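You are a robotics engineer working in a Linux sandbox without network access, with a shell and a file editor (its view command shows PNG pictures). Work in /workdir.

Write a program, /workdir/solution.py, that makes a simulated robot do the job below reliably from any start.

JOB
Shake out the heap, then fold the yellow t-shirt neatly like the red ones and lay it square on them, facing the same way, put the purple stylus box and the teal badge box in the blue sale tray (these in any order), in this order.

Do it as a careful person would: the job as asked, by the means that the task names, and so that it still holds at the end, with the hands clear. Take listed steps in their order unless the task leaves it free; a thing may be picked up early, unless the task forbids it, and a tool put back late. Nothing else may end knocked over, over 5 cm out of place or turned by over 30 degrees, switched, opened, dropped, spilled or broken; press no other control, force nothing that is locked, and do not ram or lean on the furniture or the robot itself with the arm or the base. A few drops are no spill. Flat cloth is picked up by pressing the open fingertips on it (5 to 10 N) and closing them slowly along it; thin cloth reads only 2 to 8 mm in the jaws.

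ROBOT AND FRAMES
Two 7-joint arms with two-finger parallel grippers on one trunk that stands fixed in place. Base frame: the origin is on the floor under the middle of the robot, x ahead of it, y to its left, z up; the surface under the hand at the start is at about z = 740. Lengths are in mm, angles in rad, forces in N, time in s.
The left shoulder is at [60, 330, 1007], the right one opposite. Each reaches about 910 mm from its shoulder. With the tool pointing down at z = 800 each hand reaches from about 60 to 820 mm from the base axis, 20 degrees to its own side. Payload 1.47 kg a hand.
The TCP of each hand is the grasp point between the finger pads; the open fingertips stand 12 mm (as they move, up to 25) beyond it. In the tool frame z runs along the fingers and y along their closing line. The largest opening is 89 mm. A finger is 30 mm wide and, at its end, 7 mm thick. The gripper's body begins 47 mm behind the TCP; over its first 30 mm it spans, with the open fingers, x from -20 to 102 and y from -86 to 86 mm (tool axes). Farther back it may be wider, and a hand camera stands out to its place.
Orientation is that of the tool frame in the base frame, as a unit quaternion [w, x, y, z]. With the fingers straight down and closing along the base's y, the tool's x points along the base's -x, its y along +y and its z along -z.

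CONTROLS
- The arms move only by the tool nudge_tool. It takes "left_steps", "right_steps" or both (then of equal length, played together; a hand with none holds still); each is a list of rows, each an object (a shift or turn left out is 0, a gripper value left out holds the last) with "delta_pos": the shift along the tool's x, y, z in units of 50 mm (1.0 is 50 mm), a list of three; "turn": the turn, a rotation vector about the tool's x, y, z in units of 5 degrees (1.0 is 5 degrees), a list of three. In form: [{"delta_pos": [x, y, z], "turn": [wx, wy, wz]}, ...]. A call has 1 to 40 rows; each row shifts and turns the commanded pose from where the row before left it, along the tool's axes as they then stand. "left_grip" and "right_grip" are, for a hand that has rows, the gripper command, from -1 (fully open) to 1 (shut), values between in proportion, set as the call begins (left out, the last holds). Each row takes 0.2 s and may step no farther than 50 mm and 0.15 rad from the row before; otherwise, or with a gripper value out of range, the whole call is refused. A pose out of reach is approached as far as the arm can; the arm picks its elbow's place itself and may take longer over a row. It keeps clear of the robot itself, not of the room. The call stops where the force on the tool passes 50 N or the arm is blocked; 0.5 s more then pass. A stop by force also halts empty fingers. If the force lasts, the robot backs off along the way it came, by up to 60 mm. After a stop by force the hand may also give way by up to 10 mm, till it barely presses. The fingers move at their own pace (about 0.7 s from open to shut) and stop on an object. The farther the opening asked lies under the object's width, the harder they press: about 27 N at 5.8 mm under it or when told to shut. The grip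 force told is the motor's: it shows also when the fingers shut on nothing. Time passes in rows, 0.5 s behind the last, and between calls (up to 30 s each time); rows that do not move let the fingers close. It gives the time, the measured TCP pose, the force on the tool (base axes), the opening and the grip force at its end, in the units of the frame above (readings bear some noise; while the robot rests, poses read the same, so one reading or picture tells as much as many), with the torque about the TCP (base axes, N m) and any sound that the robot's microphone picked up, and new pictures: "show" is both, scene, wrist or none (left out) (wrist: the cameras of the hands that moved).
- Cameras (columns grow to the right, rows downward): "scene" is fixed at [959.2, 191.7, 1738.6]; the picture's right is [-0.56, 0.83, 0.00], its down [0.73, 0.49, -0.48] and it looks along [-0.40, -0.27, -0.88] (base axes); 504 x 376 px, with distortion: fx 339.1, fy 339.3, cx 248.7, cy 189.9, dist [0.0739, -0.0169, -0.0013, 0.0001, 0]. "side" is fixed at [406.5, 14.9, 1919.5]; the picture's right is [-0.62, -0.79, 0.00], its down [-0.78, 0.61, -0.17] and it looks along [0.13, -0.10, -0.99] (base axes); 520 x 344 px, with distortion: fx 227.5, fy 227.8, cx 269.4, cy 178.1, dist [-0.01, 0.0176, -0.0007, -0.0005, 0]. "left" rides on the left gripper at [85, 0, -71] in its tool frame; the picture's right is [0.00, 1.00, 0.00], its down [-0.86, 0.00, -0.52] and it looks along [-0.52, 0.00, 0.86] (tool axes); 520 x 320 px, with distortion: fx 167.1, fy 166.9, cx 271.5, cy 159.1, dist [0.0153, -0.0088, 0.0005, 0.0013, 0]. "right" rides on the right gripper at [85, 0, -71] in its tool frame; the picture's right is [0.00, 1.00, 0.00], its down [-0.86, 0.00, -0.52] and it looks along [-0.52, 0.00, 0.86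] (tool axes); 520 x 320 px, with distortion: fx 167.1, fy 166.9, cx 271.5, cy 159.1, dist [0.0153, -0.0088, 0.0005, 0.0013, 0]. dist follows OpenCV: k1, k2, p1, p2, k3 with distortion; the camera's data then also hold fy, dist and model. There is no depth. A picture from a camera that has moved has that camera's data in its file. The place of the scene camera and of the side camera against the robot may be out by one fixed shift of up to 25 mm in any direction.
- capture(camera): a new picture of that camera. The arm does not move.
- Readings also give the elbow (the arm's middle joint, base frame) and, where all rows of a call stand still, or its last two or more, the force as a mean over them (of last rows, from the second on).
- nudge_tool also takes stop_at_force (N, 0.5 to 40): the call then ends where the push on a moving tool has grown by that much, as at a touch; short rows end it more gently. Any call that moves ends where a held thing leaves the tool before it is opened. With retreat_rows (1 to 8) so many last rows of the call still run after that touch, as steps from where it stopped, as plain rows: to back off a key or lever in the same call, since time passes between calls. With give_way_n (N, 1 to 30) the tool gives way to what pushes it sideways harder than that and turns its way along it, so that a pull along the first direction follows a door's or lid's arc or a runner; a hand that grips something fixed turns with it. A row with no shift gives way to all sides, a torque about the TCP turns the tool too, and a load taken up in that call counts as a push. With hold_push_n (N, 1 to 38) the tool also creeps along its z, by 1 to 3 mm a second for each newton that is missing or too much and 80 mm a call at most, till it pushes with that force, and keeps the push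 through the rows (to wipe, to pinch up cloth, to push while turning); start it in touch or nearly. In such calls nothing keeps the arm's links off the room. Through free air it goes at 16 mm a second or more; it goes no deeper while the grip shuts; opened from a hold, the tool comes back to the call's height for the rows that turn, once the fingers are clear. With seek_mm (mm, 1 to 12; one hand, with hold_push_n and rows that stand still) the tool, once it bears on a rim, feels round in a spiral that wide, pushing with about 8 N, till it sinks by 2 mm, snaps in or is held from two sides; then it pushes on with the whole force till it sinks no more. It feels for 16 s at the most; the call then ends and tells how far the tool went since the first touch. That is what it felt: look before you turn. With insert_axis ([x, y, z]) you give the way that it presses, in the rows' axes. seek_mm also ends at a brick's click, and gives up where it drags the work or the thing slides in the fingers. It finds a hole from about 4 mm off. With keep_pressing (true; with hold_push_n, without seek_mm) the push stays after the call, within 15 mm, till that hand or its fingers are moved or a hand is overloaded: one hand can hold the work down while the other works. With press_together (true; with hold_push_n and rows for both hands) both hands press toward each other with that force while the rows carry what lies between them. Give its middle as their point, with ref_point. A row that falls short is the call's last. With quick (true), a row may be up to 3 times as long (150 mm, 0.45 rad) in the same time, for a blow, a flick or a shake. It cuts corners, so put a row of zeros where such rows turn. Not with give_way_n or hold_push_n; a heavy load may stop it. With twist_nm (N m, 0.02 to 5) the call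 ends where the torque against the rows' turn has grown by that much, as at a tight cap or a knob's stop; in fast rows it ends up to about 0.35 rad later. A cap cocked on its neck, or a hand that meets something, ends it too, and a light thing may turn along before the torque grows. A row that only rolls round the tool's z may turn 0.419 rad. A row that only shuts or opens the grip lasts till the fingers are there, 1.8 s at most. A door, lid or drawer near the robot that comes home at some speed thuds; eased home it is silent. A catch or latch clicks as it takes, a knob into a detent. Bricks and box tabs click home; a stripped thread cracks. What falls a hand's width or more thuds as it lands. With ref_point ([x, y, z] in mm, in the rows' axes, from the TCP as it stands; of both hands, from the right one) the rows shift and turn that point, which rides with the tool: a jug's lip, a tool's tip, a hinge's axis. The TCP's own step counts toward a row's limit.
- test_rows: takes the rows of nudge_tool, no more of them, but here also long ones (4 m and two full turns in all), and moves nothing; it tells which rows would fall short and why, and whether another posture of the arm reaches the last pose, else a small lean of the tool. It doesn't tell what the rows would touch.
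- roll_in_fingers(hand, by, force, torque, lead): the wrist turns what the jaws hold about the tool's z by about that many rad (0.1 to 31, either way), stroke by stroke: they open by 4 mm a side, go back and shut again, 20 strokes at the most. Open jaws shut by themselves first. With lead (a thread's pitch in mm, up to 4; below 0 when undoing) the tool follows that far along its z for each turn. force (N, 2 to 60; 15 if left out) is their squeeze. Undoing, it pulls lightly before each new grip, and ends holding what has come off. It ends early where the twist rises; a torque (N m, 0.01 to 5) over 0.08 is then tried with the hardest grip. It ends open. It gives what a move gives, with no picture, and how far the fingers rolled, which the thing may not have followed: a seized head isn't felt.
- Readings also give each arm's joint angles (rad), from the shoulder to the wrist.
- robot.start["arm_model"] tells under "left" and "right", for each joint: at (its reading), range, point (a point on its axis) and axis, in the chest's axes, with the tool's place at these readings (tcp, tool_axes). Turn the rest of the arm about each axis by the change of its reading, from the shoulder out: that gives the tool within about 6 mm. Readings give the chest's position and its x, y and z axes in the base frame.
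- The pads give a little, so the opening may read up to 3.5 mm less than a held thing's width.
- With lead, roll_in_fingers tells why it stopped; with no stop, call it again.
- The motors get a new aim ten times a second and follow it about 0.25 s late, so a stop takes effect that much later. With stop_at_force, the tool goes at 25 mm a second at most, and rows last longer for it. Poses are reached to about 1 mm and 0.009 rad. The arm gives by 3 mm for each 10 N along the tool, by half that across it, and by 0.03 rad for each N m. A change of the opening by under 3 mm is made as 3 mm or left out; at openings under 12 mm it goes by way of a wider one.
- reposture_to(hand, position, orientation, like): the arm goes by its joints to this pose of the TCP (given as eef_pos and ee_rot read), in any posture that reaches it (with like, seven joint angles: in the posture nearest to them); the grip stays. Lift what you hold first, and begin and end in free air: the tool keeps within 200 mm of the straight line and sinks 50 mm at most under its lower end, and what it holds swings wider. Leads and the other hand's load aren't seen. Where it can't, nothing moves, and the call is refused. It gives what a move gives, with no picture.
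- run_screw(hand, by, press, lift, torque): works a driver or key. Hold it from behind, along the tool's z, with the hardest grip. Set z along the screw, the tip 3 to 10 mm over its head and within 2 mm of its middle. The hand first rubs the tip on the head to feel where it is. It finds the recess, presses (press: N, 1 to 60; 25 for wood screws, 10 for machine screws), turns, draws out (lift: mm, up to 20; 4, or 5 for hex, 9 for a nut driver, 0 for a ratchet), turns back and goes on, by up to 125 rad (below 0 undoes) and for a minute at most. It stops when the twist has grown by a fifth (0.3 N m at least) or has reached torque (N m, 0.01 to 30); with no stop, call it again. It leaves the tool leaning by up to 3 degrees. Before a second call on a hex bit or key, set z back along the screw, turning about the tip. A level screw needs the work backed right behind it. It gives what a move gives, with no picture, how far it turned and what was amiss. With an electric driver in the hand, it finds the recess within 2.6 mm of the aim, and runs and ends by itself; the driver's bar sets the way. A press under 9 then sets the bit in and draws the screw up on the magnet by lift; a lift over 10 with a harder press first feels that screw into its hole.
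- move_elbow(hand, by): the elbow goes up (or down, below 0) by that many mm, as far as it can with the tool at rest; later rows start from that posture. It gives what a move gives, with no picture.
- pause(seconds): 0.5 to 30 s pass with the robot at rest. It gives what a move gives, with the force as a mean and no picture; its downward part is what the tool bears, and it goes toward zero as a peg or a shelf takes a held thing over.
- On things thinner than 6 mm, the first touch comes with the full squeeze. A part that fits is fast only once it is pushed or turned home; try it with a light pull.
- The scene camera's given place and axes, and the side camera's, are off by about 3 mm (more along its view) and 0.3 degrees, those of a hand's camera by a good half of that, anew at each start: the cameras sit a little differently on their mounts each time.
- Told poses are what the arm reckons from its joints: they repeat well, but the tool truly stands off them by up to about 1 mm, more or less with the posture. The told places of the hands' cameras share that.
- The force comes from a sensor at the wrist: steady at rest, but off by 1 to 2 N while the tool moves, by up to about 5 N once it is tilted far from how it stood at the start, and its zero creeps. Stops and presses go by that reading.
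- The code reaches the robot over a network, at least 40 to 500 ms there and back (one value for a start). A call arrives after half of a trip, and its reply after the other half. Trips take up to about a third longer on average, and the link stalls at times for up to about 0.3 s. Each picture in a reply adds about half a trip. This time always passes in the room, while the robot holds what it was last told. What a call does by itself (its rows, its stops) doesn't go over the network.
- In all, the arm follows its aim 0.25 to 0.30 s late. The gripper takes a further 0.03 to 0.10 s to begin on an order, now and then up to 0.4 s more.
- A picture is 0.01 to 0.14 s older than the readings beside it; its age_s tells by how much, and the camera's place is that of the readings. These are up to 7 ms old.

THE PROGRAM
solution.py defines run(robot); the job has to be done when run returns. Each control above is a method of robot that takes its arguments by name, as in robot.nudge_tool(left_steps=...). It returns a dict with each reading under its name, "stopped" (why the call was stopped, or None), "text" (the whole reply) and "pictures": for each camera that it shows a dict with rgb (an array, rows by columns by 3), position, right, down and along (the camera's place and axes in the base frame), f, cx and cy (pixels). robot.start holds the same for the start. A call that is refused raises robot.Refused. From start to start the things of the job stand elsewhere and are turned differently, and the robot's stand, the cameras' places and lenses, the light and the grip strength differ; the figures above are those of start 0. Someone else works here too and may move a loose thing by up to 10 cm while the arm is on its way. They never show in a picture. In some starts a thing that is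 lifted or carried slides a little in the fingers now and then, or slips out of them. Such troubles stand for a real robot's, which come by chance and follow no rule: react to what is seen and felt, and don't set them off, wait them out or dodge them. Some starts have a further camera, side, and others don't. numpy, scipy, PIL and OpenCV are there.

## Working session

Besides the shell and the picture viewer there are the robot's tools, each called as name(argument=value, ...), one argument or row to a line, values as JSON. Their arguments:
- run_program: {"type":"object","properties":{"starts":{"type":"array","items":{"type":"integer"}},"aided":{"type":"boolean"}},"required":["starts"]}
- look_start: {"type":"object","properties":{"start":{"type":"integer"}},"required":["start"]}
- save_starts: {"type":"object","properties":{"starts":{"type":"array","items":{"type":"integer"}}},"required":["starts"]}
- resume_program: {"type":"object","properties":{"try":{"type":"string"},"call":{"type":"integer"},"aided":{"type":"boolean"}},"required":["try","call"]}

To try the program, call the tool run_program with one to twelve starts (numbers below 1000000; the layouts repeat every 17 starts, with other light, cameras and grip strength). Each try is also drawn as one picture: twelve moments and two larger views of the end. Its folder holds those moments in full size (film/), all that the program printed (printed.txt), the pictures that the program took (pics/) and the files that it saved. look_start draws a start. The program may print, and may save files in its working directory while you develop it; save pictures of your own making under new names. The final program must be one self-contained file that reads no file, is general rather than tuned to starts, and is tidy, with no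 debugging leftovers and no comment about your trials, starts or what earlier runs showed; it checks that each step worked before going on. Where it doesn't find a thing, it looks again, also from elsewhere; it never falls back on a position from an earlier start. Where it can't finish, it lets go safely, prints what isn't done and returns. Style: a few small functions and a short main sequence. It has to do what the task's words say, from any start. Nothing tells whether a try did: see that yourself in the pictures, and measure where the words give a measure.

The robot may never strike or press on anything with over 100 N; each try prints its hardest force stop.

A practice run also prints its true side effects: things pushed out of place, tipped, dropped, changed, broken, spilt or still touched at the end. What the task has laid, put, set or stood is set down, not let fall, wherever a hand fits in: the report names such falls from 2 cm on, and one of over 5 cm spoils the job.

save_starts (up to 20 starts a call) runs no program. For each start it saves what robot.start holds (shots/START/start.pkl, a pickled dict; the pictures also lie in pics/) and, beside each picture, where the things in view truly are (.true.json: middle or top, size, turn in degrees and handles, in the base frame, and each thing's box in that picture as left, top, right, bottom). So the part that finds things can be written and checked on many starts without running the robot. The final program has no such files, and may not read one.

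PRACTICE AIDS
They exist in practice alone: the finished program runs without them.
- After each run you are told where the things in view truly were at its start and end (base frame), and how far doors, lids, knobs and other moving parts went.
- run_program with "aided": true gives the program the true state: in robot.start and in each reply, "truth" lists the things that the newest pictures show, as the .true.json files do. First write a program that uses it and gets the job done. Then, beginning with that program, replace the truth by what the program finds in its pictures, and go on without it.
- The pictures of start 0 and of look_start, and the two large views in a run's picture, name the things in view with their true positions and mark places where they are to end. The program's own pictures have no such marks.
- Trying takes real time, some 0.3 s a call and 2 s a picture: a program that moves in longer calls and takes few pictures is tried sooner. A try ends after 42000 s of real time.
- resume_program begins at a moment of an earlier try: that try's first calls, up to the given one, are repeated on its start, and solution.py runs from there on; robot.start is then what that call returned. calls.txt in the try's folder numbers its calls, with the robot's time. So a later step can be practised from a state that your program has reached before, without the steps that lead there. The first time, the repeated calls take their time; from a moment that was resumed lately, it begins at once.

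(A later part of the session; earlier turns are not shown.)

View /workdir/view/a.png

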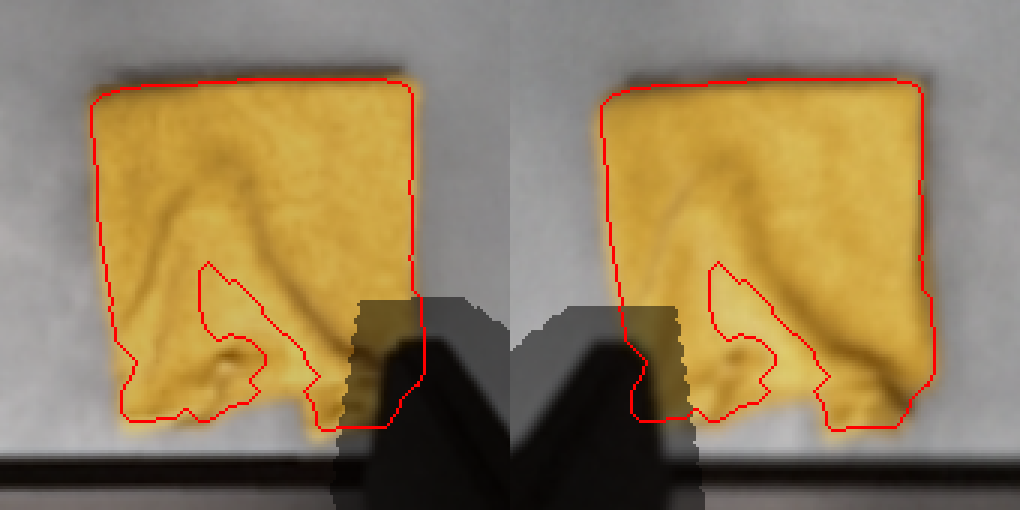

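```bash
cd /workdir && wc -l src/*.py && cat src/a_head.py src/b_arms.py src/c_see.py
```

```text
   57 src/a_head.py
  135 src/b_arms.py
  148 src/c_see.py
  104 src/c_shape.py
  116 src/c_things.py
   87 src/d_grip.py
  174 src/d_open.py
   92 src/e_fold.py
   79 src/f_boxes.py
   17 src/g_main.py
 1009 total
"""Shakes out a t-shirt, folds it, lays it on the pile of red ones and puts two boxes in the sale tray.

Lengths are in mm and angles in degrees, in the base frame. A hand's pose is (x, y, z, heading, tilt):
the place of its shut fingertips, the direction in which its camera stands out (the jaws close across
it), and how far the fingers swing toward that direction.
"""
import contextlib
import itertools

import cv2
import numpy as np
from scipy import ndimage, optimize
from scipy.spatial.transform import Rotation

HANDS = ("left", "right")
SIDE = {"left": 1, "right": -1}
SHOULDER = {hand: np.array([60.0, 330.0 * SIDE[hand], 1007.0]) for hand in HANDS}
TABLE = 740.0
JAWS = 89.0
FINGERTIP = 25.0
WRIST_RANGE = 158.0
PILE_HEIGHT = 41.0
TRAY_RIM = 37.0
MOST_MOVES = 16
FOLDED_WIDTH, FOLDED_LENGTH = 208.0, 230.0


class Trouble(Exception):
    """A step that could not be done."""


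# ---------------------------------------------------------------- plane geometry

def unit(v):
    return v / np.linalg.norm(v, axis=-1, keepdims=True)


def bearing(v):
    return np.degrees(np.arctan2(v[1], v[0]))


def toward(angle):
    return np.array([np.cos(np.radians(angle)), np.sin(np.radians(angle))])


def wrap(angle, period=360.0):
    return (angle + period / 2) % period - period / 2


def across(v):
    return np.array([-v[1], v[0]])


def distance(a, b):
    return np.linalg.norm(np.subtract(a, b), axis=-1)


# ---------------------------------------------------------------- arms

def pose(point, height, heading, tilt=0.0):
    return np.array([point[0], point[1], TABLE + height, heading, tilt])


def raised(at, rise):
    return at + [0, 0, rise, 0, 0]


def outward(hand, point):
    """The heading at which the wrist is in the middle of its range."""
    return bearing((point[..., :2] - SHOULDER[hand][:2]).T)


def overreach(hand, tips, fingers):
    """How far the wrist would be beyond its easy reach."""
    wrist = tips - 272 * fingers - SHOULDER[hand]
    along = (wrist * fingers).sum(-1)
    aside = np.sqrt(np.maximum((wrist ** 2).sum(-1) - along ** 2, 0))
    return np.hypot(along, aside - 76) - 618


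def frames(hand, poses):
    """TCP places and rotations of poses; the tool turns no farther than the wrist can, and leans outward as far as its reach needs."""
    tips, out = poses[:, :3], outward(hand, poses)
    headings = np.clip(poses[:, 3], out - WRIST_RANGE, out + WRIST_RANGE)
    upright = Rotation.from_euler("ZXY", np.c_[headings, np.full(len(poses), 180), poses[:, 4]], degrees=True)
    axis = unit(np.cross(tips - SHOULDER[hand], [0, 0, 1]))
    fingers = upright.apply([0, 0, 1])
    lean = np.zeros(len(poses))
    for _ in range(40):
        leaning = Rotation.from_rotvec(axis * lean[:, None]).apply(fingers)
        excess = np.maximum(overreach(hand, tips, leaning) - 22 * lean, 0)
        if excess.max() < 0.5:
            break
        lean = np.minimum(lean + excess / 400, 1.4)
    rotations = Rotation.from_rotvec(axis * lean[:, None]) * upright
    return tips - FINGERTIP * rotations.apply([0, 0, 1]), rotations


class Arms:
    """Moves the hands through poses and keeps the last readings."""

    def __init__(self, robot):
        self.robot, self.reply = robot, robot.start
        self.pose, self.aim = {}, {}
        for hand in HANDS:
            self.unwind(hand)

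    def unwind(self, hand):
        """Brings an arm, by its joints, to a posture with every joint near the middle of its range."""
        self.pose[hand] = pose([450, SHOULDER[hand][1]], 285, 0)
        self.reply = self.robot.reposture_to(hand=hand, position=[450, SHOULDER[hand][1], TABLE + 285 + FINGERTIP],
                                             orientation=[0, 1, 0, 0], like=[0, -0.3, 0, 2.11, 0, 1.33, 0])
        self.aim[hand] = self.measured(hand)

    def twisted(self, hand):
        joints = self.reply[hand + "_joint angles"]
        return max(abs(joints[2]), abs(joints[4])) > 1.4 or joints[5] < 0

    def measured(self, hand):
        return np.array(self.reply[hand + "_eef_pos"], float), Rotation.from_quat(np.roll(self.reply[hand + "_ee_rot"], -1))

    def tip(self, hand):
        place, rotation = self.measured(hand)
        return place + rotation.apply([0, 0, FINGERTIP])

    def width(self, hand):
        return self.reply[hand + "_width"]

    def force(self, hand):
        return np.array(self.reply[hand + "_wrist_force"])

    def shifted(self, hand, dx=0.0, dy=0.0, dz=0.0):
        return self.pose[hand] + [dx, dy, dz, 0, 0]

    def timed(self, paths, speeds):
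        """Cuts paths of equally many poses into rows of 0.2 s that are played together."""
        paths = {hand: np.atleast_2d(path) for hand, path in paths.items()}
        share = np.linspace(0, 1, 17)
        rows = {hand: [] for hand in paths}
        for k, speed in enumerate(np.broadcast_to(speeds, max(map(len, paths.values())))):
            ends = {hand: (path[k - 1] if k else self.pose[hand], path[k]) for hand, path in paths.items()}
            cost = np.full(len(share) - 1, 1e-6)
            for hand, (a, b) in ends.items():
                places, rotations = frames(hand, a + share[:, None] * (b - a))
                turns = (rotations[:-1].inv() * rotations[1:]).magnitude()
                cost = np.max([cost, distance(places[1:], places[:-1]) / (0.2 * speed), turns / min(0.36, speed / 800 + 0.08)], 0)
            spent = np.r_[0, np.cumsum(cost)]
            marks = np.interp(np.linspace(0, spent[-1], int(spent[-1] + 0.97) + 1 + (spent[-1] < 0.03))[1:], spent, share)
            for hand, (a, b) in ends.items():
                rows[hand].extend(a + marks[:, None] * (b - a))
        return {hand: np.array(poses) for hand, poses in rows.items()}

    def steps(self, rows):
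        """Poses as the robot's rows: shifts and turns in the tool's own axes."""
        call = {}
        for hand, poses in rows.items():
            places, rotations = frames(hand, poses)
            before = Rotation.concatenate([self.aim[hand][1], rotations])[:-1].inv()
            shifts = before.apply(np.diff(np.vstack([self.aim[hand][0], places]), axis=0)) / 50
            turns = (before * rotations).as_rotvec(degrees=True) / 5
            call[hand + "_steps"] = [{"delta_pos": s.round(6).tolist(), "turn": t.round(6).tolist()} for s, t in zip(shifts, turns)]
        return call

    def play(self, rows, opening, options):
        """One call of the robot. Tells whether the hands got to their last poses."""
        call = self.steps(rows)
        quick = any(np.linalg.norm(row["delta_pos"]) > 0.998 or np.linalg.norm(row["turn"]) > 1.71 for steps in call.values() for row in steps)
        if opening is not None:
            call.update({hand + "_grip": 1 - 2 * opening / JAWS for hand in rows})
        self.reply = self.robot.nudge_tool(quick=quick, **call, **options)
        arrived = True
        for hand, poses in rows.items():
            places, rotations = frames(hand, poses[-1:])
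            if not self.reply["stopped"] and distance(places[0], self.measured(hand)[0]) < 15:
                self.pose[hand], self.aim[hand] = poses[-1], (places[0], rotations[0])
            else:
                passed = np.vstack([self.pose[hand], poses])
                nearest = passed[distance(passed[:, :3], self.tip(hand)).argmin()]
                self.pose[hand], self.aim[hand] = np.r_[self.tip(hand), nearest[3:]], self.measured(hand)
                arrived = False
        return arrived

    def attempt(self, paths, speed=500, opening=None, **options):
        """Takes each hand through its poses, at one speed (mm/s) or one for each leg. Tells whether it got there."""
        rows = self.timed(paths, speed)
        return all(self.play({hand: poses[first:first + 40] for hand, poses in rows.items()}, opening, options)
                   for first in range(0, max(map(len, rows.values())), 40))

    def move(self, paths, speed=500, opening=None, **options):
        if not self.attempt(paths, speed, opening, **options):
            raise Trouble("an arm was held up: " + (self.reply["stopped"] or "it fell short"))

# ---------------------------------------------------------------- pictures

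def project(picture, points):
    """The pixels at which a camera sees points; those behind it or far aside land outside the picture."""
    rays = points - np.asarray(picture["position"])
    depth = np.maximum(rays @ np.asarray(picture["along"]), 1e-3)
    x, y = rays @ np.asarray(picture["right"]) / depth, rays @ np.asarray(picture["down"]) / depth
    k1, k2, p1, p2, k3 = picture.get("dist", [0] * 5)
    r2 = np.minimum(x * x + y * y, 4)
    gain = 1 + r2 * (k1 + r2 * (k2 + r2 * k3))
    u = picture["f"] * (x * gain + 2 * p1 * x * y + p2 * (r2 + 2 * x * x)) + picture["cx"]
    v = picture.get("fy", picture["f"]) * (y * gain + p1 * (r2 + 2 * y * y) + 2 * p2 * x * y) + picture["cy"]
    return np.where((r2 < 4)[..., None], np.stack([u, v], -1), -99).astype(np.float32)


def hand_mask(picture, opening):
    """The pixels of a hand camera that its own gripper covers."""
    mask = np.zeros(picture["rgb"].shape[:2], np.uint8)
    camera = dict(picture, position=[85, 0, -71], right=[0, 1, 0], down=[-0.856, 0, -0.517], along=[-0.517, 0, 0.856])
    inner, end = opening / 2 - 3, FINGERTIP + 3 - 13 * (opening / JAWS) ** 2.6
    for side in (-1, 1):
        for section in ([(inner, end), (inner + 14, end), (inner, -22), (inner + 27, -22)],
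                        [(inner, -18), (inner + 30, -18), (10, -47), (inner + 45, -47)]):
            corners = np.array([[x, side * y, z] for x in (-18, 18) for y, z in section])
            cv2.fillConvexPoly(mask, cv2.convexHull(project(camera, corners).astype(np.int32)), 1)
    mask[int(picture["cy"] + 0.68 * picture["f"]):] = 1
    return mask


class Plan:
    """A square patch of a level plane as a picture: rows run along x and columns along y."""

    def __init__(self, middle, size, height, step=2.0):
        self.origin, self.step = np.asarray(middle, float)[:2] - size / 2, step
        ticks = np.arange(0, size, step)
        self.x, self.y = np.meshgrid(self.origin[0] + ticks, self.origin[1] + ticks, indexing="ij")
        self.points = np.dstack([self.x, self.y, np.full_like(self.x, TABLE + height)])

    def view(self, picture):
        """The picture as seen from straight above, and which of it the camera saw."""
        pixels = project(picture, self.points)
        return (cv2.remap(picture["rgb"], pixels, None, cv2.INTER_LINEAR, borderMode=cv2.BORDER_REPLICATE),
                ndimage.binary_erosion(cv2.remap(1 - picture["covered"], pixels, None, cv2.INTER_NEAREST)))

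    def cells(self, points):
        return (np.asarray(points) - self.origin) / self.step

    def sample(self, image, points):
        return ndimage.map_coordinates(image, np.moveaxis(self.cells(points), -1, 0), order=1, mode="nearest")

    def outline(self, mask):
        contours = cv2.findContours(mask.astype(np.uint8), cv2.RETR_EXTERNAL, cv2.CHAIN_APPROX_NONE)[0]
        return max(contours, key=cv2.contourArea)[:, 0, ::-1] * self.step + self.origin


def developed(picture, opening):
    """A hand camera's picture in which the grey table top has 1 in each colour, with the pixels that the gripper covers."""
    rgb, covered = picture["rgb"].astype(np.float32) + 1, hand_mask(picture, opening)
    r, g, b = np.moveaxis(rgb, -1, 0)
    grey = (r > 70) & (np.abs(b / r - 0.9) < 0.15) & (np.abs(g / r - 0.95) < 0.1) & (covered == 0)
    return dict(picture, rgb=rgb / (np.median(rgb[grey], 0) if grey.any() else 150), covered=covered)


def photograph(arms, poses):
    """Lifts the hands, takes them to poses, open, and gives the pictures of their cameras.

    Arms that are held up go one by one, and an arm that has wound itself up is unwound.
    """
    lifted = {hand: raised(arms.pose[hand], max(0, min(at[2], TABLE + 200) - arms.pose[hand][2])) for hand, at in poses.items()}
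    if not arms.attempt({hand: [lifted[hand], at, at] for hand, at in poses.items()}, 600, JAWS, show="wrist"):
        for hand in sorted(poses, key=lambda hand: arms.pose[hand][0]):
            if not arms.attempt({hand: poses[hand]}, 250):
                arms.unwind(hand)
        arms.move(poses, 250, JAWS, show="wrist")
    pictures = [developed(arms.reply["pictures"][hand], arms.width(hand)) for hand in poses]
    for hand in filter(arms.twisted, poses):
        arms.unwind(hand)
    return pictures


def look_down(arms, hand, point, height):
    """A picture of what lies around a point. Near the robot the camera looks back, as else the elbow would swing out into the room."""
    tilt = np.clip((point[0] - 323) / 10, 0, 25)
    camera = max(point[0], 323) - (height - 40) * np.tan(np.radians(tilt - 15))
    ahead, up = 85 * toward(tilt) + 96 * toward(tilt + 90)
    return photograph(arms, {hand: pose([camera - ahead, point[1]], height - up, 0, tilt)})[0]


def largest(mask, reach=1):
    """The biggest patch of a mask, taking as one what lies within reach cells."""
    labels = ndimage.label(ndimage.binary_dilation(mask, iterations=reach))[0]
    return mask & (labels == np.bincount(labels[mask], minlength=1).argmax())


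class Sight:
    """The yellow shirt as it lies: its mask, print and outline, and how far each point of the table is outside it."""

    def __init__(self, pictures, middle, size, height):
        self.plan = plan = Plan(middle, size, height)
        self.views = [plan.view(picture) for picture in pictures]
        seen = np.array([seen for _, seen in self.views])
        r, g, b = np.moveaxis([rgb for rgb, _ in self.views], -1, 0)

        def agreed(masks):
            return np.where(seen, masks, True).all(0) & seen.any(0)

        core = largest(ndimage.binary_opening(agreed((b < 0.4 * r) & (g > 0.62 * r)), iterations=2), 4)
        if core.sum() * plan.step ** 2 < 5000:
            raise Trouble("the yellow shirt is not in sight")
        hull = cv2.fillConvexPoly(np.zeros(core.shape, np.uint8), cv2.convexHull(np.argwhere(core)[:, ::-1]), 1) > 0
        tinted = agreed(b < 0.78 * r) & hull
        self.ink = ndimage.binary_opening(tinted & agreed((b > 0.45 * r) & (r < 1) | (g < 0.6 * r)), iterations=3)
        cloth = agreed((b < 0.52 * r) & (g > 0.56 * r)) & ndimage.binary_dilation(core, iterations=3)
        self.mask = ndimage.binary_fill_holes(ndimage.binary_closing(cloth | tinted & ndimage.binary_dilation(self.ink, iterations=6), iterations=2))
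        self.outline = plan.outline(self.mask)
        self.area = self.mask.sum() * plan.step ** 2
        self.hidden = plan.step * (ndimage.binary_dilation(self.mask, iterations=2) & ~seen.any(0)).sum() / 2
        self.middle = plan.points[self.mask][:, :2].mean(0)
        self.outside = plan.step * (ndimage.distance_transform_edt(~self.mask) - ndimage.distance_transform_edt(self.mask) + np.where(self.mask, 0.5, -0.5))

    def gap(self, points):
        return self.plan.sample(self.outside, points)

    def bluntness(self, radius):
        """For each point of the outline, how much of a disc around it is cloth."""
        disc = cv2.getStructuringElement(cv2.MORPH_ELLIPSE, (2 * round(radius / self.plan.step) + 1,) * 2).astype(np.float32)
        return self.plan.sample(cv2.filter2D(self.mask.astype(np.float32), -1, disc / disc.sum()), self.outline)

    def corners(self):
        share = self.bluntness(36)
        return self.outline[(share < 0.39) & (share == ndimage.minimum_filter1d(share, 25, mode="wrap"))]

    def tip(self, scores):
        """The point of the outline with the best score in mm; a sharp one has the advantage, as it is likelier a true corner."""
        return self.outline[(scores - 130 * self.bluntness(22)).argmax()]

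    def nearest(self, point):
        return self.tip(-distance(self.outline, point))

    def farthest(self, point):
        return self.tip(distance(self.outline, point))

    def inward(self, point, radius):
        """The direction from a point of the outline into the cloth."""
        near = self.mask & (distance(self.plan.points[..., :2], point) < radius)
        return unit(self.plan.points[near][:, :2].mean(0) - point)
```

```bash
cd /workdir && cat src/c_shape.py src/c_things.py
```

```text
# ---------------------------------------------------------------- the shirt's shape

# The cut of one half of the shirt, as (across, up from the hem).
HEM, ARMPIT, CUFF_LOW, CUFF_TOP, NECK, NAPE = np.array([(174, 0), (172, 287), (226, 264), (272, 362), (52, 467), (0, 453)], float)
CUT = np.array([HEM, ARMPIT, CUFF_LOW, CUFF_TOP, NECK, NAPE] + [p * [-1, 1] for p in (NECK, CUFF_TOP, CUFF_LOW, ARMPIT, HEM)])
PRINT = np.array([0.0, 317.0])


def border(polygon, step=8.0):
    """Evenly spaced points along a polygon, and the outward direction at each."""
    points, normals = [], []
    for a, b in zip(polygon, np.roll(polygon, -1, 0)):
        count = max(1, round(distance(a, b) / step))
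        points.extend(a + (np.arange(count)[:, None] + 0.5) / count * (b - a))
        normals.extend([-across(unit(b - a))] * count)
    return np.array(points), np.array(normals)


EDGE, NORMALS = border(CUT)


class Frame:
    """A place of the cut on the table: where the middle of its hem is, and the bearing from there to its collar."""

    def __init__(self, sight, origin, angle):
        self.sight, self.origin, self.angle = sight, origin, angle

    @property
    def axes(self):
        return np.array([toward(self.angle + 90), toward(self.angle)])

    def at(self, points):
        return self.origin + np.asarray(points) @ self.axes

    def local(self, points):
        return (np.asarray(points) - self.origin) @ self.axes.T

    def extreme(self, direction, around, radius):
        """Of the outline near a point of the cut, the point that lies farthest in a direction; all in the cut's frame."""
        outline = self.local(self.sight.outline)
        gaps = distance(outline, around)
        near = outline[gaps < max(radius, gaps.min() + 5)]
        return near[(near @ direction).argmax()]

    def flank(self, side, low, high):
        """How far from the middle line the outline runs on one side, between two levels of the cut."""
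        u, v = (self.local(self.sight.outline) * [side, 1]).T
        return np.median(u[(u > 0) & (v > low) & (v < high)])

    def matches(self, points, normals):
        """For points of an edge, how well the outline follows it there, from 0 to 1."""
        inner, on, outer = (self.sight.gap(self.at(points + offset * normals)) for offset in (-6, 0, 6))
        return np.exp(-(on / 11) ** 2) * np.clip((outer - inner) / 12, 0, 1) ** 2

    def ink(self):
        return self.local(self.sight.plan.points[self.sight.ink][:, :2])

    def shows_print(self):
        return (distance(self.ink(), PRINT) < 85).sum() > 400

    def face_up(self):
        """Whether the print shows in its place, and not merely on a part that is folded over."""
        return self.shows_print() and self.sight.gap(self.at([PRINT + [0, 60]]))[0] < 0

    def cuff(self, side):
        """The outermost point of a sleeve, as (out from the middle line, up from the hem)."""
        return self.extreme([side, 0], [230 * side, 330], 110) * [side, 1]


def find_hem(sight):
    """The frame of the straightest edge that has the hem's length, a square corner at each end and the body behind it, if there is one."""
    best, found = 0.55, None
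    for a, b in itertools.permutations(sight.corners(), 2):
        half = distance(a, b) / 2
        if -32 < half - HEM[0] < 10:
            frame, edge = Frame(sight, (a + b) / 2, bearing(b - a) + 90), np.linspace([-0.85 * half, 0], [0.85 * half, 0], 30)
            beside, within = (np.array([[(side * u, v) for v in range(20, 140, 15)] for side in (-1, 1)]) for u in (half + 28, half - 55))
            bulge = np.clip(-np.median(sight.gap(frame.at(edge))), -6, 16)
            score = (frame.matches(edge - [0, bulge], np.array([0, -1])).mean() * (sight.gap(frame.at(within)) < 0).mean(1).min()
                     * (sight.gap(frame.at(beside)) > 0).mean())
            u, v = frame.ink().T
            if score > best and ((v < 180) | (np.abs(u) > 130) & (v < 260)).sum() < 300:
                best, found = score, frame
    return found


def fit_shirt(guess, part=slice(None)):
    """Shifts a frame till the cut, or a part of its edge, follows the outline best."""
    def placed(change):
        return Frame(guess.sight, guess.origin + change[:2], guess.angle + change[2])

    best = optimize.minimize(lambda change: -placed(change).matches(EDGE[part], NORMALS[part]).mean(), np.zeros(3), method="Nelder-Mead",
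                             options=dict(initial_simplex=np.vstack([np.zeros(3), np.diag([8, 8, 2])]), xatol=0.2, fatol=0.001))
    return placed(best.x)


def lies_flat(shirt):
    """Whether the outline follows the cut along both sides of the body and round the collar, and the sleeves are out."""
    matches = shirt.matches(EDGE, NORMALS)
    u, v = EDGE.T
    parts = (u > 160) & (v < 250), (u < -160) & (v < 250), (np.abs(u) < 110) & (v > 400)
    return all(matches[part].mean() > 0.45 for part in parts) and min(shirt.cuff(-1)[0], shirt.cuff(1)[0]) > 198


# ---------------------------------------------------------------- pile, tray and boxes

def red(r, g, b):
    return (g < 0.52 * r) & (b < 0.5 * r) & (b > 0.62 * g)


def blue(r, g, b):
    return (r < 0.72 * b) & (g < 0.82 * b) & (r < g)


def purple(r, g, b):
    return (g < 0.8 * b) & (g < 0.9 * r) & (r < 1.08 * b) & (b > 0.3)


def teal(r, g, b):
    return (r < 0.8 * g) & (np.abs(b - g) < 0.13 * g) & (g > 0.35)


BOXES = {"purple stylus box": (purple, 60, 40, 24), "teal badge box": (teal, 70, 40, 28)}


class Block:
    """The rectangle along which most of an outline runs; its axis is the side that points most nearly ahead."""

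    def __init__(self, outline):
        self.middle, _, angle = cv2.minAreaRect(outline.astype(np.float32))
        self.angle = wrap(angle, 90)
        for _ in range(3):
            points = self.local(outline)
            reach = np.abs(points).max(0)
            edges, slopes = [], []
            for k, sign in ((0, -1), (0, 1), (1, -1), (1, 1)):
                side = points[(sign * points[:, k] > 0) & (np.abs(points[:, 1 - k]) < 0.7 * reach[1 - k])]
                halves = [np.median(half, 0) for half in np.array_split(side[side[:, 1 - k].argsort()], 2)]
                edges.append(np.median(side[:, k]))
                slopes.append((2 * k - 1) * (halves[1] - halves[0])[k] / (halves[1] - halves[0])[1 - k])
            self.middle = self.at(np.mean(edges[:2]), np.mean(edges[2:]))
            self.angle += np.degrees(np.mean(slopes[2:]))
        self.length, self.width = edges[1] - edges[0], edges[3] - edges[2]

    def at(self, ahead, left):
        return self.middle + ahead * toward(self.angle) + left * toward(self.angle + 90)

    def local(self, points):
        return (np.asarray(points) - self.middle) @ np.array([toward(self.angle), toward(self.angle + 90)]).T

    def beyond(self, points):
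        """How far points lie outside it."""
        return (np.abs(self.local(points)) - [self.length / 2, self.width / 2]).max(-1)


def find_block(arms, hand, colour, height, sizes, guesses, name):
    """Looks down on one point after another for a block of a colour; one that is partly hidden gets a second look from over it."""
    for point in [*guesses, *half_of_table(hand)]:
        for _ in range(2):
            picture = look_down(arms, hand, point, 440)
            plan = Plan(picture["position"], 1000, height)
            rgb, seen = plan.view(picture)
            mask = largest(ndimage.binary_opening(colour(*np.moveaxis(rgb, -1, 0)) & seen, iterations=2))
            if mask.sum() * plan.step ** 2 < sizes[0] ** 2 / 3:
                break
            block = Block(plan.outline(mask))
            if seen[ndimage.binary_dilation(mask, iterations=2)].all() and sizes[0] < min(block.length, block.width) <= max(block.length, block.width) < sizes[1]:
                return block
            point = block.middle
    raise Trouble(f"the {name} is not in sight")


def find_box(picture, name):
    """The middle of a box's lid and the bearing of its long side. The lid has a band of colour beside a white label."""
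    colour, length, width, height = BOXES[name]
    plan = Plan(picture["position"], 1000, height + 7)
    rgb, seen = plan.view(picture)
    patch = largest(ndimage.binary_opening(colour(*np.moveaxis(rgb, -1, 0)) & seen), 4)
    if patch.sum() * plan.step ** 2 < 120:
        return None
    plan = Plan(plan.points[patch].mean(0), 170, height + 7, 1.0)
    rgb, seen = plan.view(picture)
    tinted = colour(*np.moveaxis(rgb, -1, 0)).astype(np.float32)
    bright = np.log(np.maximum(rgb[..., 2], 0.3))
    stencil = Plan([0, 0], 101, 0, 1.0)
    best = (0.0,)
    for angle in range(0, 360, 3):
        along, aside = (stencil.points[..., :2] @ toward(angle + turn) for turn in (0, 90))
        out = np.maximum(np.abs(along) - length / 2, np.abs(aside) - width / 2)
        band, label, rim, ring = (np.float32(part / part.sum()) for part in (
            (out < 0) & (aside > 0.08 * width), (out < 0) & (aside < 0.08 * width), (out < 0) & (out > -5), (out > 0) & (out < 6)))
        scores = cv2.matchTemplate(tinted, band - label, cv2.TM_CCORR) + cv2.matchTemplate(bright, (rim + label) / 2 - ring, cv2.TM_CCORR)
        best = max(best, (scores.max(), *np.unravel_index(scores.argmax(), scores.shape), angle))
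    if best[0] < 0.4:
        return None
    middle = plan.origin + np.array(best[1:3]) + 50.5
    return (middle, best[3]) if seen[distance(plan.points[..., :2], middle) < length / 2].all() else None


def search(arms, hand, points, height, finder, name):
    """Looks down on one point after another till the finder sees what it seeks."""
    for point in points:
        found = finder(look_down(arms, hand, point, height))
        if found is not None:
            return found
    raise Trouble(f"the {name} is not in sight")


def half_of_table(hand):
    return [(x, y * SIDE[hand]) for x, y in ((440, 420), (650, 400), (340, 300), (400, 570), (720, 500), (560, 0))]


def find_pile(arms, guesses=()):
    return find_block(arms, "right", red, PILE_HEIGHT, (170, 290), guesses, "pile of red shirts")


def find_tray(arms):
    return find_block(arms, "left", blue, TRAY_RIM, (120, 200), half_of_table("left")[1:2], "blue tray")
```

```bash
cd /workdir && cat src/d_grip.py src/d_open.py
```

```text
# ---------------------------------------------------------------- handling cloth

def heading_for(hand, point, heading, turn=0.0):
    """The heading, or its opposite, that leaves the wrist most room for a turn to come."""
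    best = outward(hand, point) - turn / 2
    return best + wrap(heading - best, 180)


def tilted(point, height, heading, tilt):
    """The pose whose fingertips, tilted about the jaws' line, meet a point with their lower corners."""
    return pose(point + 8 * np.clip(tilt / 15, -1, 1) * toward(heading), height + 13 * abs(np.sin(np.radians(tilt))), heading, tilt)


def pinch_pose(hand, point, heading, height=0.0):
    """Both fingertips level on the cloth; a far point is reached by tilting, and by swinging the jaws as little as need be."""
    out = outward(hand, point)
    off = wrap(heading - out, 180)
    swings = [heading - off + np.clip(off, -limit, limit) for limit in range(90, -1, -5)]
    choices = [(swung, tilt * np.sign(np.cos(np.radians(swung - out)))) for swung in swings for tilt in range(0, 27, 2)]
    for swung, tilt in choices + [(out, tilt) for tilt in range(28, 45, 2)]:
        at = tilted(point, height, swung, tilt)
        if overreach(hand, at[:3], np.r_[toward(swung) * np.sin(np.radians(tilt)), -np.cos(np.radians(tilt))]) < 0:
            return at
    raise Trouble("the cloth lies out of reach")


def tip_grip(hand, sight, point, turn=0.0):
    """The pose whose jaws straddle a tip of the outline."""
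    inward = sight.inward(point, 24)
    return pinch_pose(hand, point + 14 * inward, heading_for(hand, point, bearing(inward), turn), 0.5)


def pinch(arms, grips, opening=44, above=120):
    """Presses the parted fingertips on the cloth and shuts them."""
    arms.move({hand: [raised(at, above), raised(at, 50), raised(at, 8), at] for hand, at in grips.items()}, [550, 400, 220, 60], opening)
    arms.move({hand: [at, raised(at, 12)] for hand, at in grips.items()}, 100, 0)
    check_cloth(arms, grips)


def check_cloth(arms, hands):
    if any(arms.width(hand) < 0.8 for hand in hands):
        raise Trouble("the cloth is not in the fingers")


def carry(arms, stations, speed):
    """Takes the hands through stations, each a pose for every hand, and checks that they still hold the cloth."""
    arms.move({hand: [station[hand] for station in stations] for hand in stations[0]}, speed)
    check_cloth(arms, stations[0])


def release(arms, hands, opening=44):
    arms.move({hand: [arms.pose[hand], arms.pose[hand], arms.shifted(hand, dz=90)] for hand in hands}, [100, 100, 350], opening)


def sweep_off(arms, sweeps):
    """Lets go of the cloth while each hand moves on by its sweep, so that what was pinched lies down flat."""
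    arms.move({hand: [arms.shifted(hand, *18 * unit(sweep)), arms.shifted(hand, *sweep, 4), arms.shifted(hand, *1.15 * sweep, 90)] for hand, sweep in sweeps.items()},
              [45, 100, 350], 36)


def fold_over(arms, grips, direction, ways, opening=44):
    """Carries pinched cloth over in an arc and lays it down. Each hand's way is (length, height at its end, sweep, change of heading and tilt)."""
    pinch(arms, grips, opening, 60)
    carry(arms, [{hand: grips[hand] + [*share * length * direction, rise + 0.36 * length * abs(np.sin(np.pi * share)) ** 0.8, *share * turn]
                  for hand, (length, rise, _, turn) in ways.items()} for share in np.linspace(0.2, 1, 5)], 220)
    sweep_off(arms, {hand: sweep * direction for hand, (_, _, sweep, _) in ways.items()})


class Line:
    """Two hands that hold the cloth at two points; the line runs from the right one to the left one."""

    def __init__(self, grips):
        self.grips = grips
        left, right = grips["left"][:2], grips["right"][:2]
        self.middle, self.span, self.angle = (left + right) / 2, distance(left, right), 90 + wrap(bearing(left - right) - 90)

    def at(self, x, y, height, angle=90.0):
        return {hand: pose([x, y] + SIDE[hand] * self.span / 2 * toward(angle), height, grip[3] + angle - self.angle) for hand, grip in self.grips.items()}

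    def rising(self, x, y, height, angle=90.0):
        """Stations from where it was taken up to a place in the air."""
        start, end = np.r_[self.middle, 130, self.angle], np.array([x, y, height, angle])
        return [self.at(*(start + share * (end - start))) for share in np.linspace(0, 1, 4)]

    def shaking(self, start, end, y, height):
        return [self.at(x, y, height - 130 * (k % 2)) for k, x in enumerate(np.linspace(start, end, 5))]


# ---------------------------------------------------------------- shaking out

class Room:
    """The free lane of the table between the pile and the tray: its near end, its middle and the line to fold on.

    On a table that stands far off, the lane begins right at the edge, so that its far end stays within reach.
    """

    def __init__(self, pile, tray):
        self.pile = pile
        clear_of_edge = pile.middle[0] - pile.length / 2 - 32
        self.near = np.clip(272, clear_of_edge - 40, clear_of_edge)
        self.lane = (pile.middle[1] + tray.middle[1]) / 2 + 10
        self.line = np.clip(0, pile.middle[1] + 395, tray.middle[1] - 295)

    def aside(self, hand):
        """A pose that leaves the lane to the other hand."""
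        return pose([400, np.clip(self.lane + 470 * SIDE[hand], -480, 520)], 330, 0)


def look_at_lane(arms, room, height=4):
    pictures = photograph(arms, {hand: pose([room.near + 210, room.line + 130 * SIDE[hand]], 385, 0, 18) for hand in HANDS})
    return Sight(pictures, [room.near + 300, room.lane], 1000, height)


def find_shirt(arms, room):
    """A sight of the whole shirt: from over the lane, or else from over one part of the table after another."""
    def whole(picture):
        with contextlib.suppress(Trouble):
            sight = Sight([picture], picture["position"], 1000, 8)
            return sight if sight.hidden < 30 else None

    with contextlib.suppress(Trouble):
        sight = look_at_lane(arms, room)
        if sight.hidden < 60 and abs(sight.middle[1] - room.lane) < 260:
            return sight
    arms.move({"left": room.aside("left")})
    points = [(room.near + x, room.lane + y) for x, y in ((490, -400), (560, -400), (500, -560), (500, -150), (500, 100), (280, -300), (250, 0))]
    return search(arms, "right", points, 480, whole, "yellow shirt")


def trail(arms, room, sight):
    """The right hand lifts the shirt by one point, shakes it and trails it across the table. Gives the point's new place."""
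    start, end = np.array([[room.near + 370, room.lane - 360], [room.near + 240, room.lane + 220]])
    grip = tip_grip("right", sight, sight.nearest([room.near, room.lane]))
    arms.move({"left": room.aside("left")})
    pinch(arms, {"right": grip}, 30, 170)
    heading = np.clip(grip[3], -45, 110)
    top = pose(start + [0, 40], 640, heading)
    low = raised(top, -140)
    poses = [raised(grip, 200), low, top, low, top, low, top, pose(start, 560, heading), pose(start + 0.85 * (end - start), 70, heading), pose(end, 14, heading)]
    carry(arms, [{"right": at} for at in poses], [400, 600] + [720] * 5 + [200, 420, 220])
    release(arms, ["right"])
    return end, False


def spread(arms, room, sight, points):
    """Lifts the shirt by two tips, pulls it taut, shakes it and lays it toward the robot. Gives the first tip's new place."""
    tips = dict(zip(HANDS, points if points[0][1] > points[1][1] else points[::-1]))
    turn = wrap(90 - bearing(tips["left"] - tips["right"]))
    grips = {hand: tip_grip(hand, sight, tip, turn) for hand, tip in tips.items()}
    pinch(arms, grips, 40)
    line, x, y = Line(grips), room.near + 350, room.lane
    carry(arms, line.rising(x, y, 500), 550)
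    line.span = 620
    arms.attempt(line.at(x, y, 500), 25, stop_at_force=2.5)
    taut = distance(arms.tip("left"), arms.tip("right"))
    line.span = taut - 22
    far = min(x + 180, 780)
    stations = line.shaking(x, far, y, 560) + [line.at(far, y, 480)]
    line.span = min(taut - 32, 490)
    carry(arms, stations + [line.at(x + 85, y, 310), line.at(x - 195, y, 50), line.at(x - 270, y, 8)], [700] * 5 + [130, 300, 330, 220])
    release(arms, HANDS)
    return arms.pose["left" if tips["left"] is points[0] else "right"][:2], True


def next_pair(sight, held, by_both):
    """The tip that hung lowest, and the one that was taken last; with nothing to go by, the two that lie farthest apart."""
    kept = sight.farthest(sight.middle) if held is None else sight.nearest(1.4 * held - 0.4 * sight.middle)
    return sight.tip(sight.outline[:, 0]) if by_both else sight.farthest(kept), kept


def hem_grips(hem, way, turn):
    """Grips just inside the hem's corners; way is the side of the cut that the left hand takes."""
    grips = {}
    for hand in HANDS:
        side = way * SIDE[hand]
        point = hem.at(hem.extreme([side, -1], HEM * side, 35) + [-19 * side, 6])
        grips[hand] = pinch_pose(hand, point, heading_for(hand, point, hem.angle + 90, turn), 0)
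    return grips


def lay_from_hem(arms, room, grips):
    """Shakes the shirt by its hem and lays it away from the robot."""
    pinch(arms, grips)
    line, x, y = Line(grips), room.near, room.line
    stations = line.rising(x + 200, y, 520)
    line.span = min(line.span + 22, 318)
    stations += line.shaking(x + 170, x - 10, y, 590) + [line.at(x - 15, y, 505), line.at(x + 42, y, 420), line.at(x + 424, y, 40)]
    line.span -= 5
    carry(arms, stations + [line.at(x + 455, y, 10), line.at(x + 455, y, 3)], [550] * 4 + [700] * 5 + [110, 200, 280, 150, 50])
    release(arms, HANDS)


def turn_hem(arms, room, grips, angle):
    """Lays the hem down fore and aft, so that the hands can take its corners the other way round."""
    pinch(arms, grips)
    line, x, way = Line(grips), 510, np.sign(90 - angle)
    line.span = min(line.span, 314)
    y = np.clip(20 * way, room.lane - 120, room.lane + 120)
    carry(arms, line.rising(x, y - 170 * way, 500, angle) + [line.at(x, y - 190 * way, 200, angle), line.at(x, y - 25 * way, 35, angle), line.at(x, y, 3, angle)],
          [500] * 4 + [350, 280, 100])
    release(arms, HANDS)


def work_from_hem(arms, room, hem, face_down):
    """Lays the shirt out face down by its hem; where the hands would have to cross for that, it only turns it and says so."""
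    way = -1 if face_down else 1
    turn = wrap(90 - 90 * way - hem.angle)
    if abs(turn) < 115:
        lay_from_hem(arms, room, hem_grips(hem, way, turn))
        return False
    angle = 0 if (turn > 0 if abs(turn) < 160 else room.lane < 0) else 180
    turn_hem(arms, room, hem_grips(hem, -way, wrap(turn + 180) + angle - 90), angle)
    return True


def ready_to_fold(shirt, room):
    placed = abs(wrap(shirt.angle - 180)) < 10 and distance(shirt.at(NECK * [0, 1]), [room.near + 15, room.line]) < 50
    return placed and lies_flat(shirt) and not shirt.shows_print()


def shake_out(arms, room):
    """Works the shirt open till it lies flat on its face with the collar toward the robot.

    What hangs lowest is a corner, so each spread gives a better pair of points for the next, till the hem shows.
    """
    last, by_hem, spreads, turned = (None, False), 0, 0, False
    for _ in range(MOST_MOVES):
        sight = find_shirt(arms, room)
        hem = find_hem(sight)
        if hem and ready_to_fold(fit_shirt(hem), room):
            return fit_shirt(hem)
        pair = next_pair(sight, *last)
        by_hem = by_hem + 1 if hem else 0
        try:
            if by_hem % 6:
                turned, last, spreads = work_from_hem(arms, room, hem, turned or not hem.face_up()), (None, False), 0
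            elif abs(sight.middle[1] - room.lane) > 260 or distance(*pair) < 200 or spreads > 5:
                turned, spreads = False, 0
                last = trail(arms, room, sight)
            else:
                turned, spreads = False, spreads + 1
                last = spread(arms, room, sight, pair)
        except Trouble:
            last = last if lay_down(arms, room) else (None, False)
    raise Trouble("the shirt could not be spread out flat")


def lay_down(arms, room):
    """Lets go of the cloth; a hand that has lifted it brings it down in the lane first. Tells whether the cloth stayed where it was."""
    lifted = [hand for hand in HANDS if 0.8 < arms.width(hand) < 20 and arms.pose[hand][2] > TABLE + 90]
    for hand in set(HANDS) - set(lifted):
        arms.attempt({hand: [arms.pose[hand]] * 2 + [arms.shifted(hand, dz=max(0, TABLE + 200 - arms.pose[hand][2]))]}, [100, 100, 300], 60)
        if lifted:
            arms.attempt({hand: room.aside(hand)}, 300)
    if lifted:
        spots = {hand: [room.near + 250, room.lane + 120 * SIDE[hand]] for hand in lifted}
        arms.attempt({hand: [pose(np.add(spot, [120, 0]), arms.pose[hand][2] - TABLE, arms.pose[hand][3]), pose(spot, 40, arms.pose[hand][3])]
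                      for hand, spot in spots.items()}, 300)
        arms.attempt({hand: [arms.pose[hand]] * 2 + [arms.shifted(hand, dz=150)] for hand in lifted}, [100, 100, 300], 60)
    return not lifted
```

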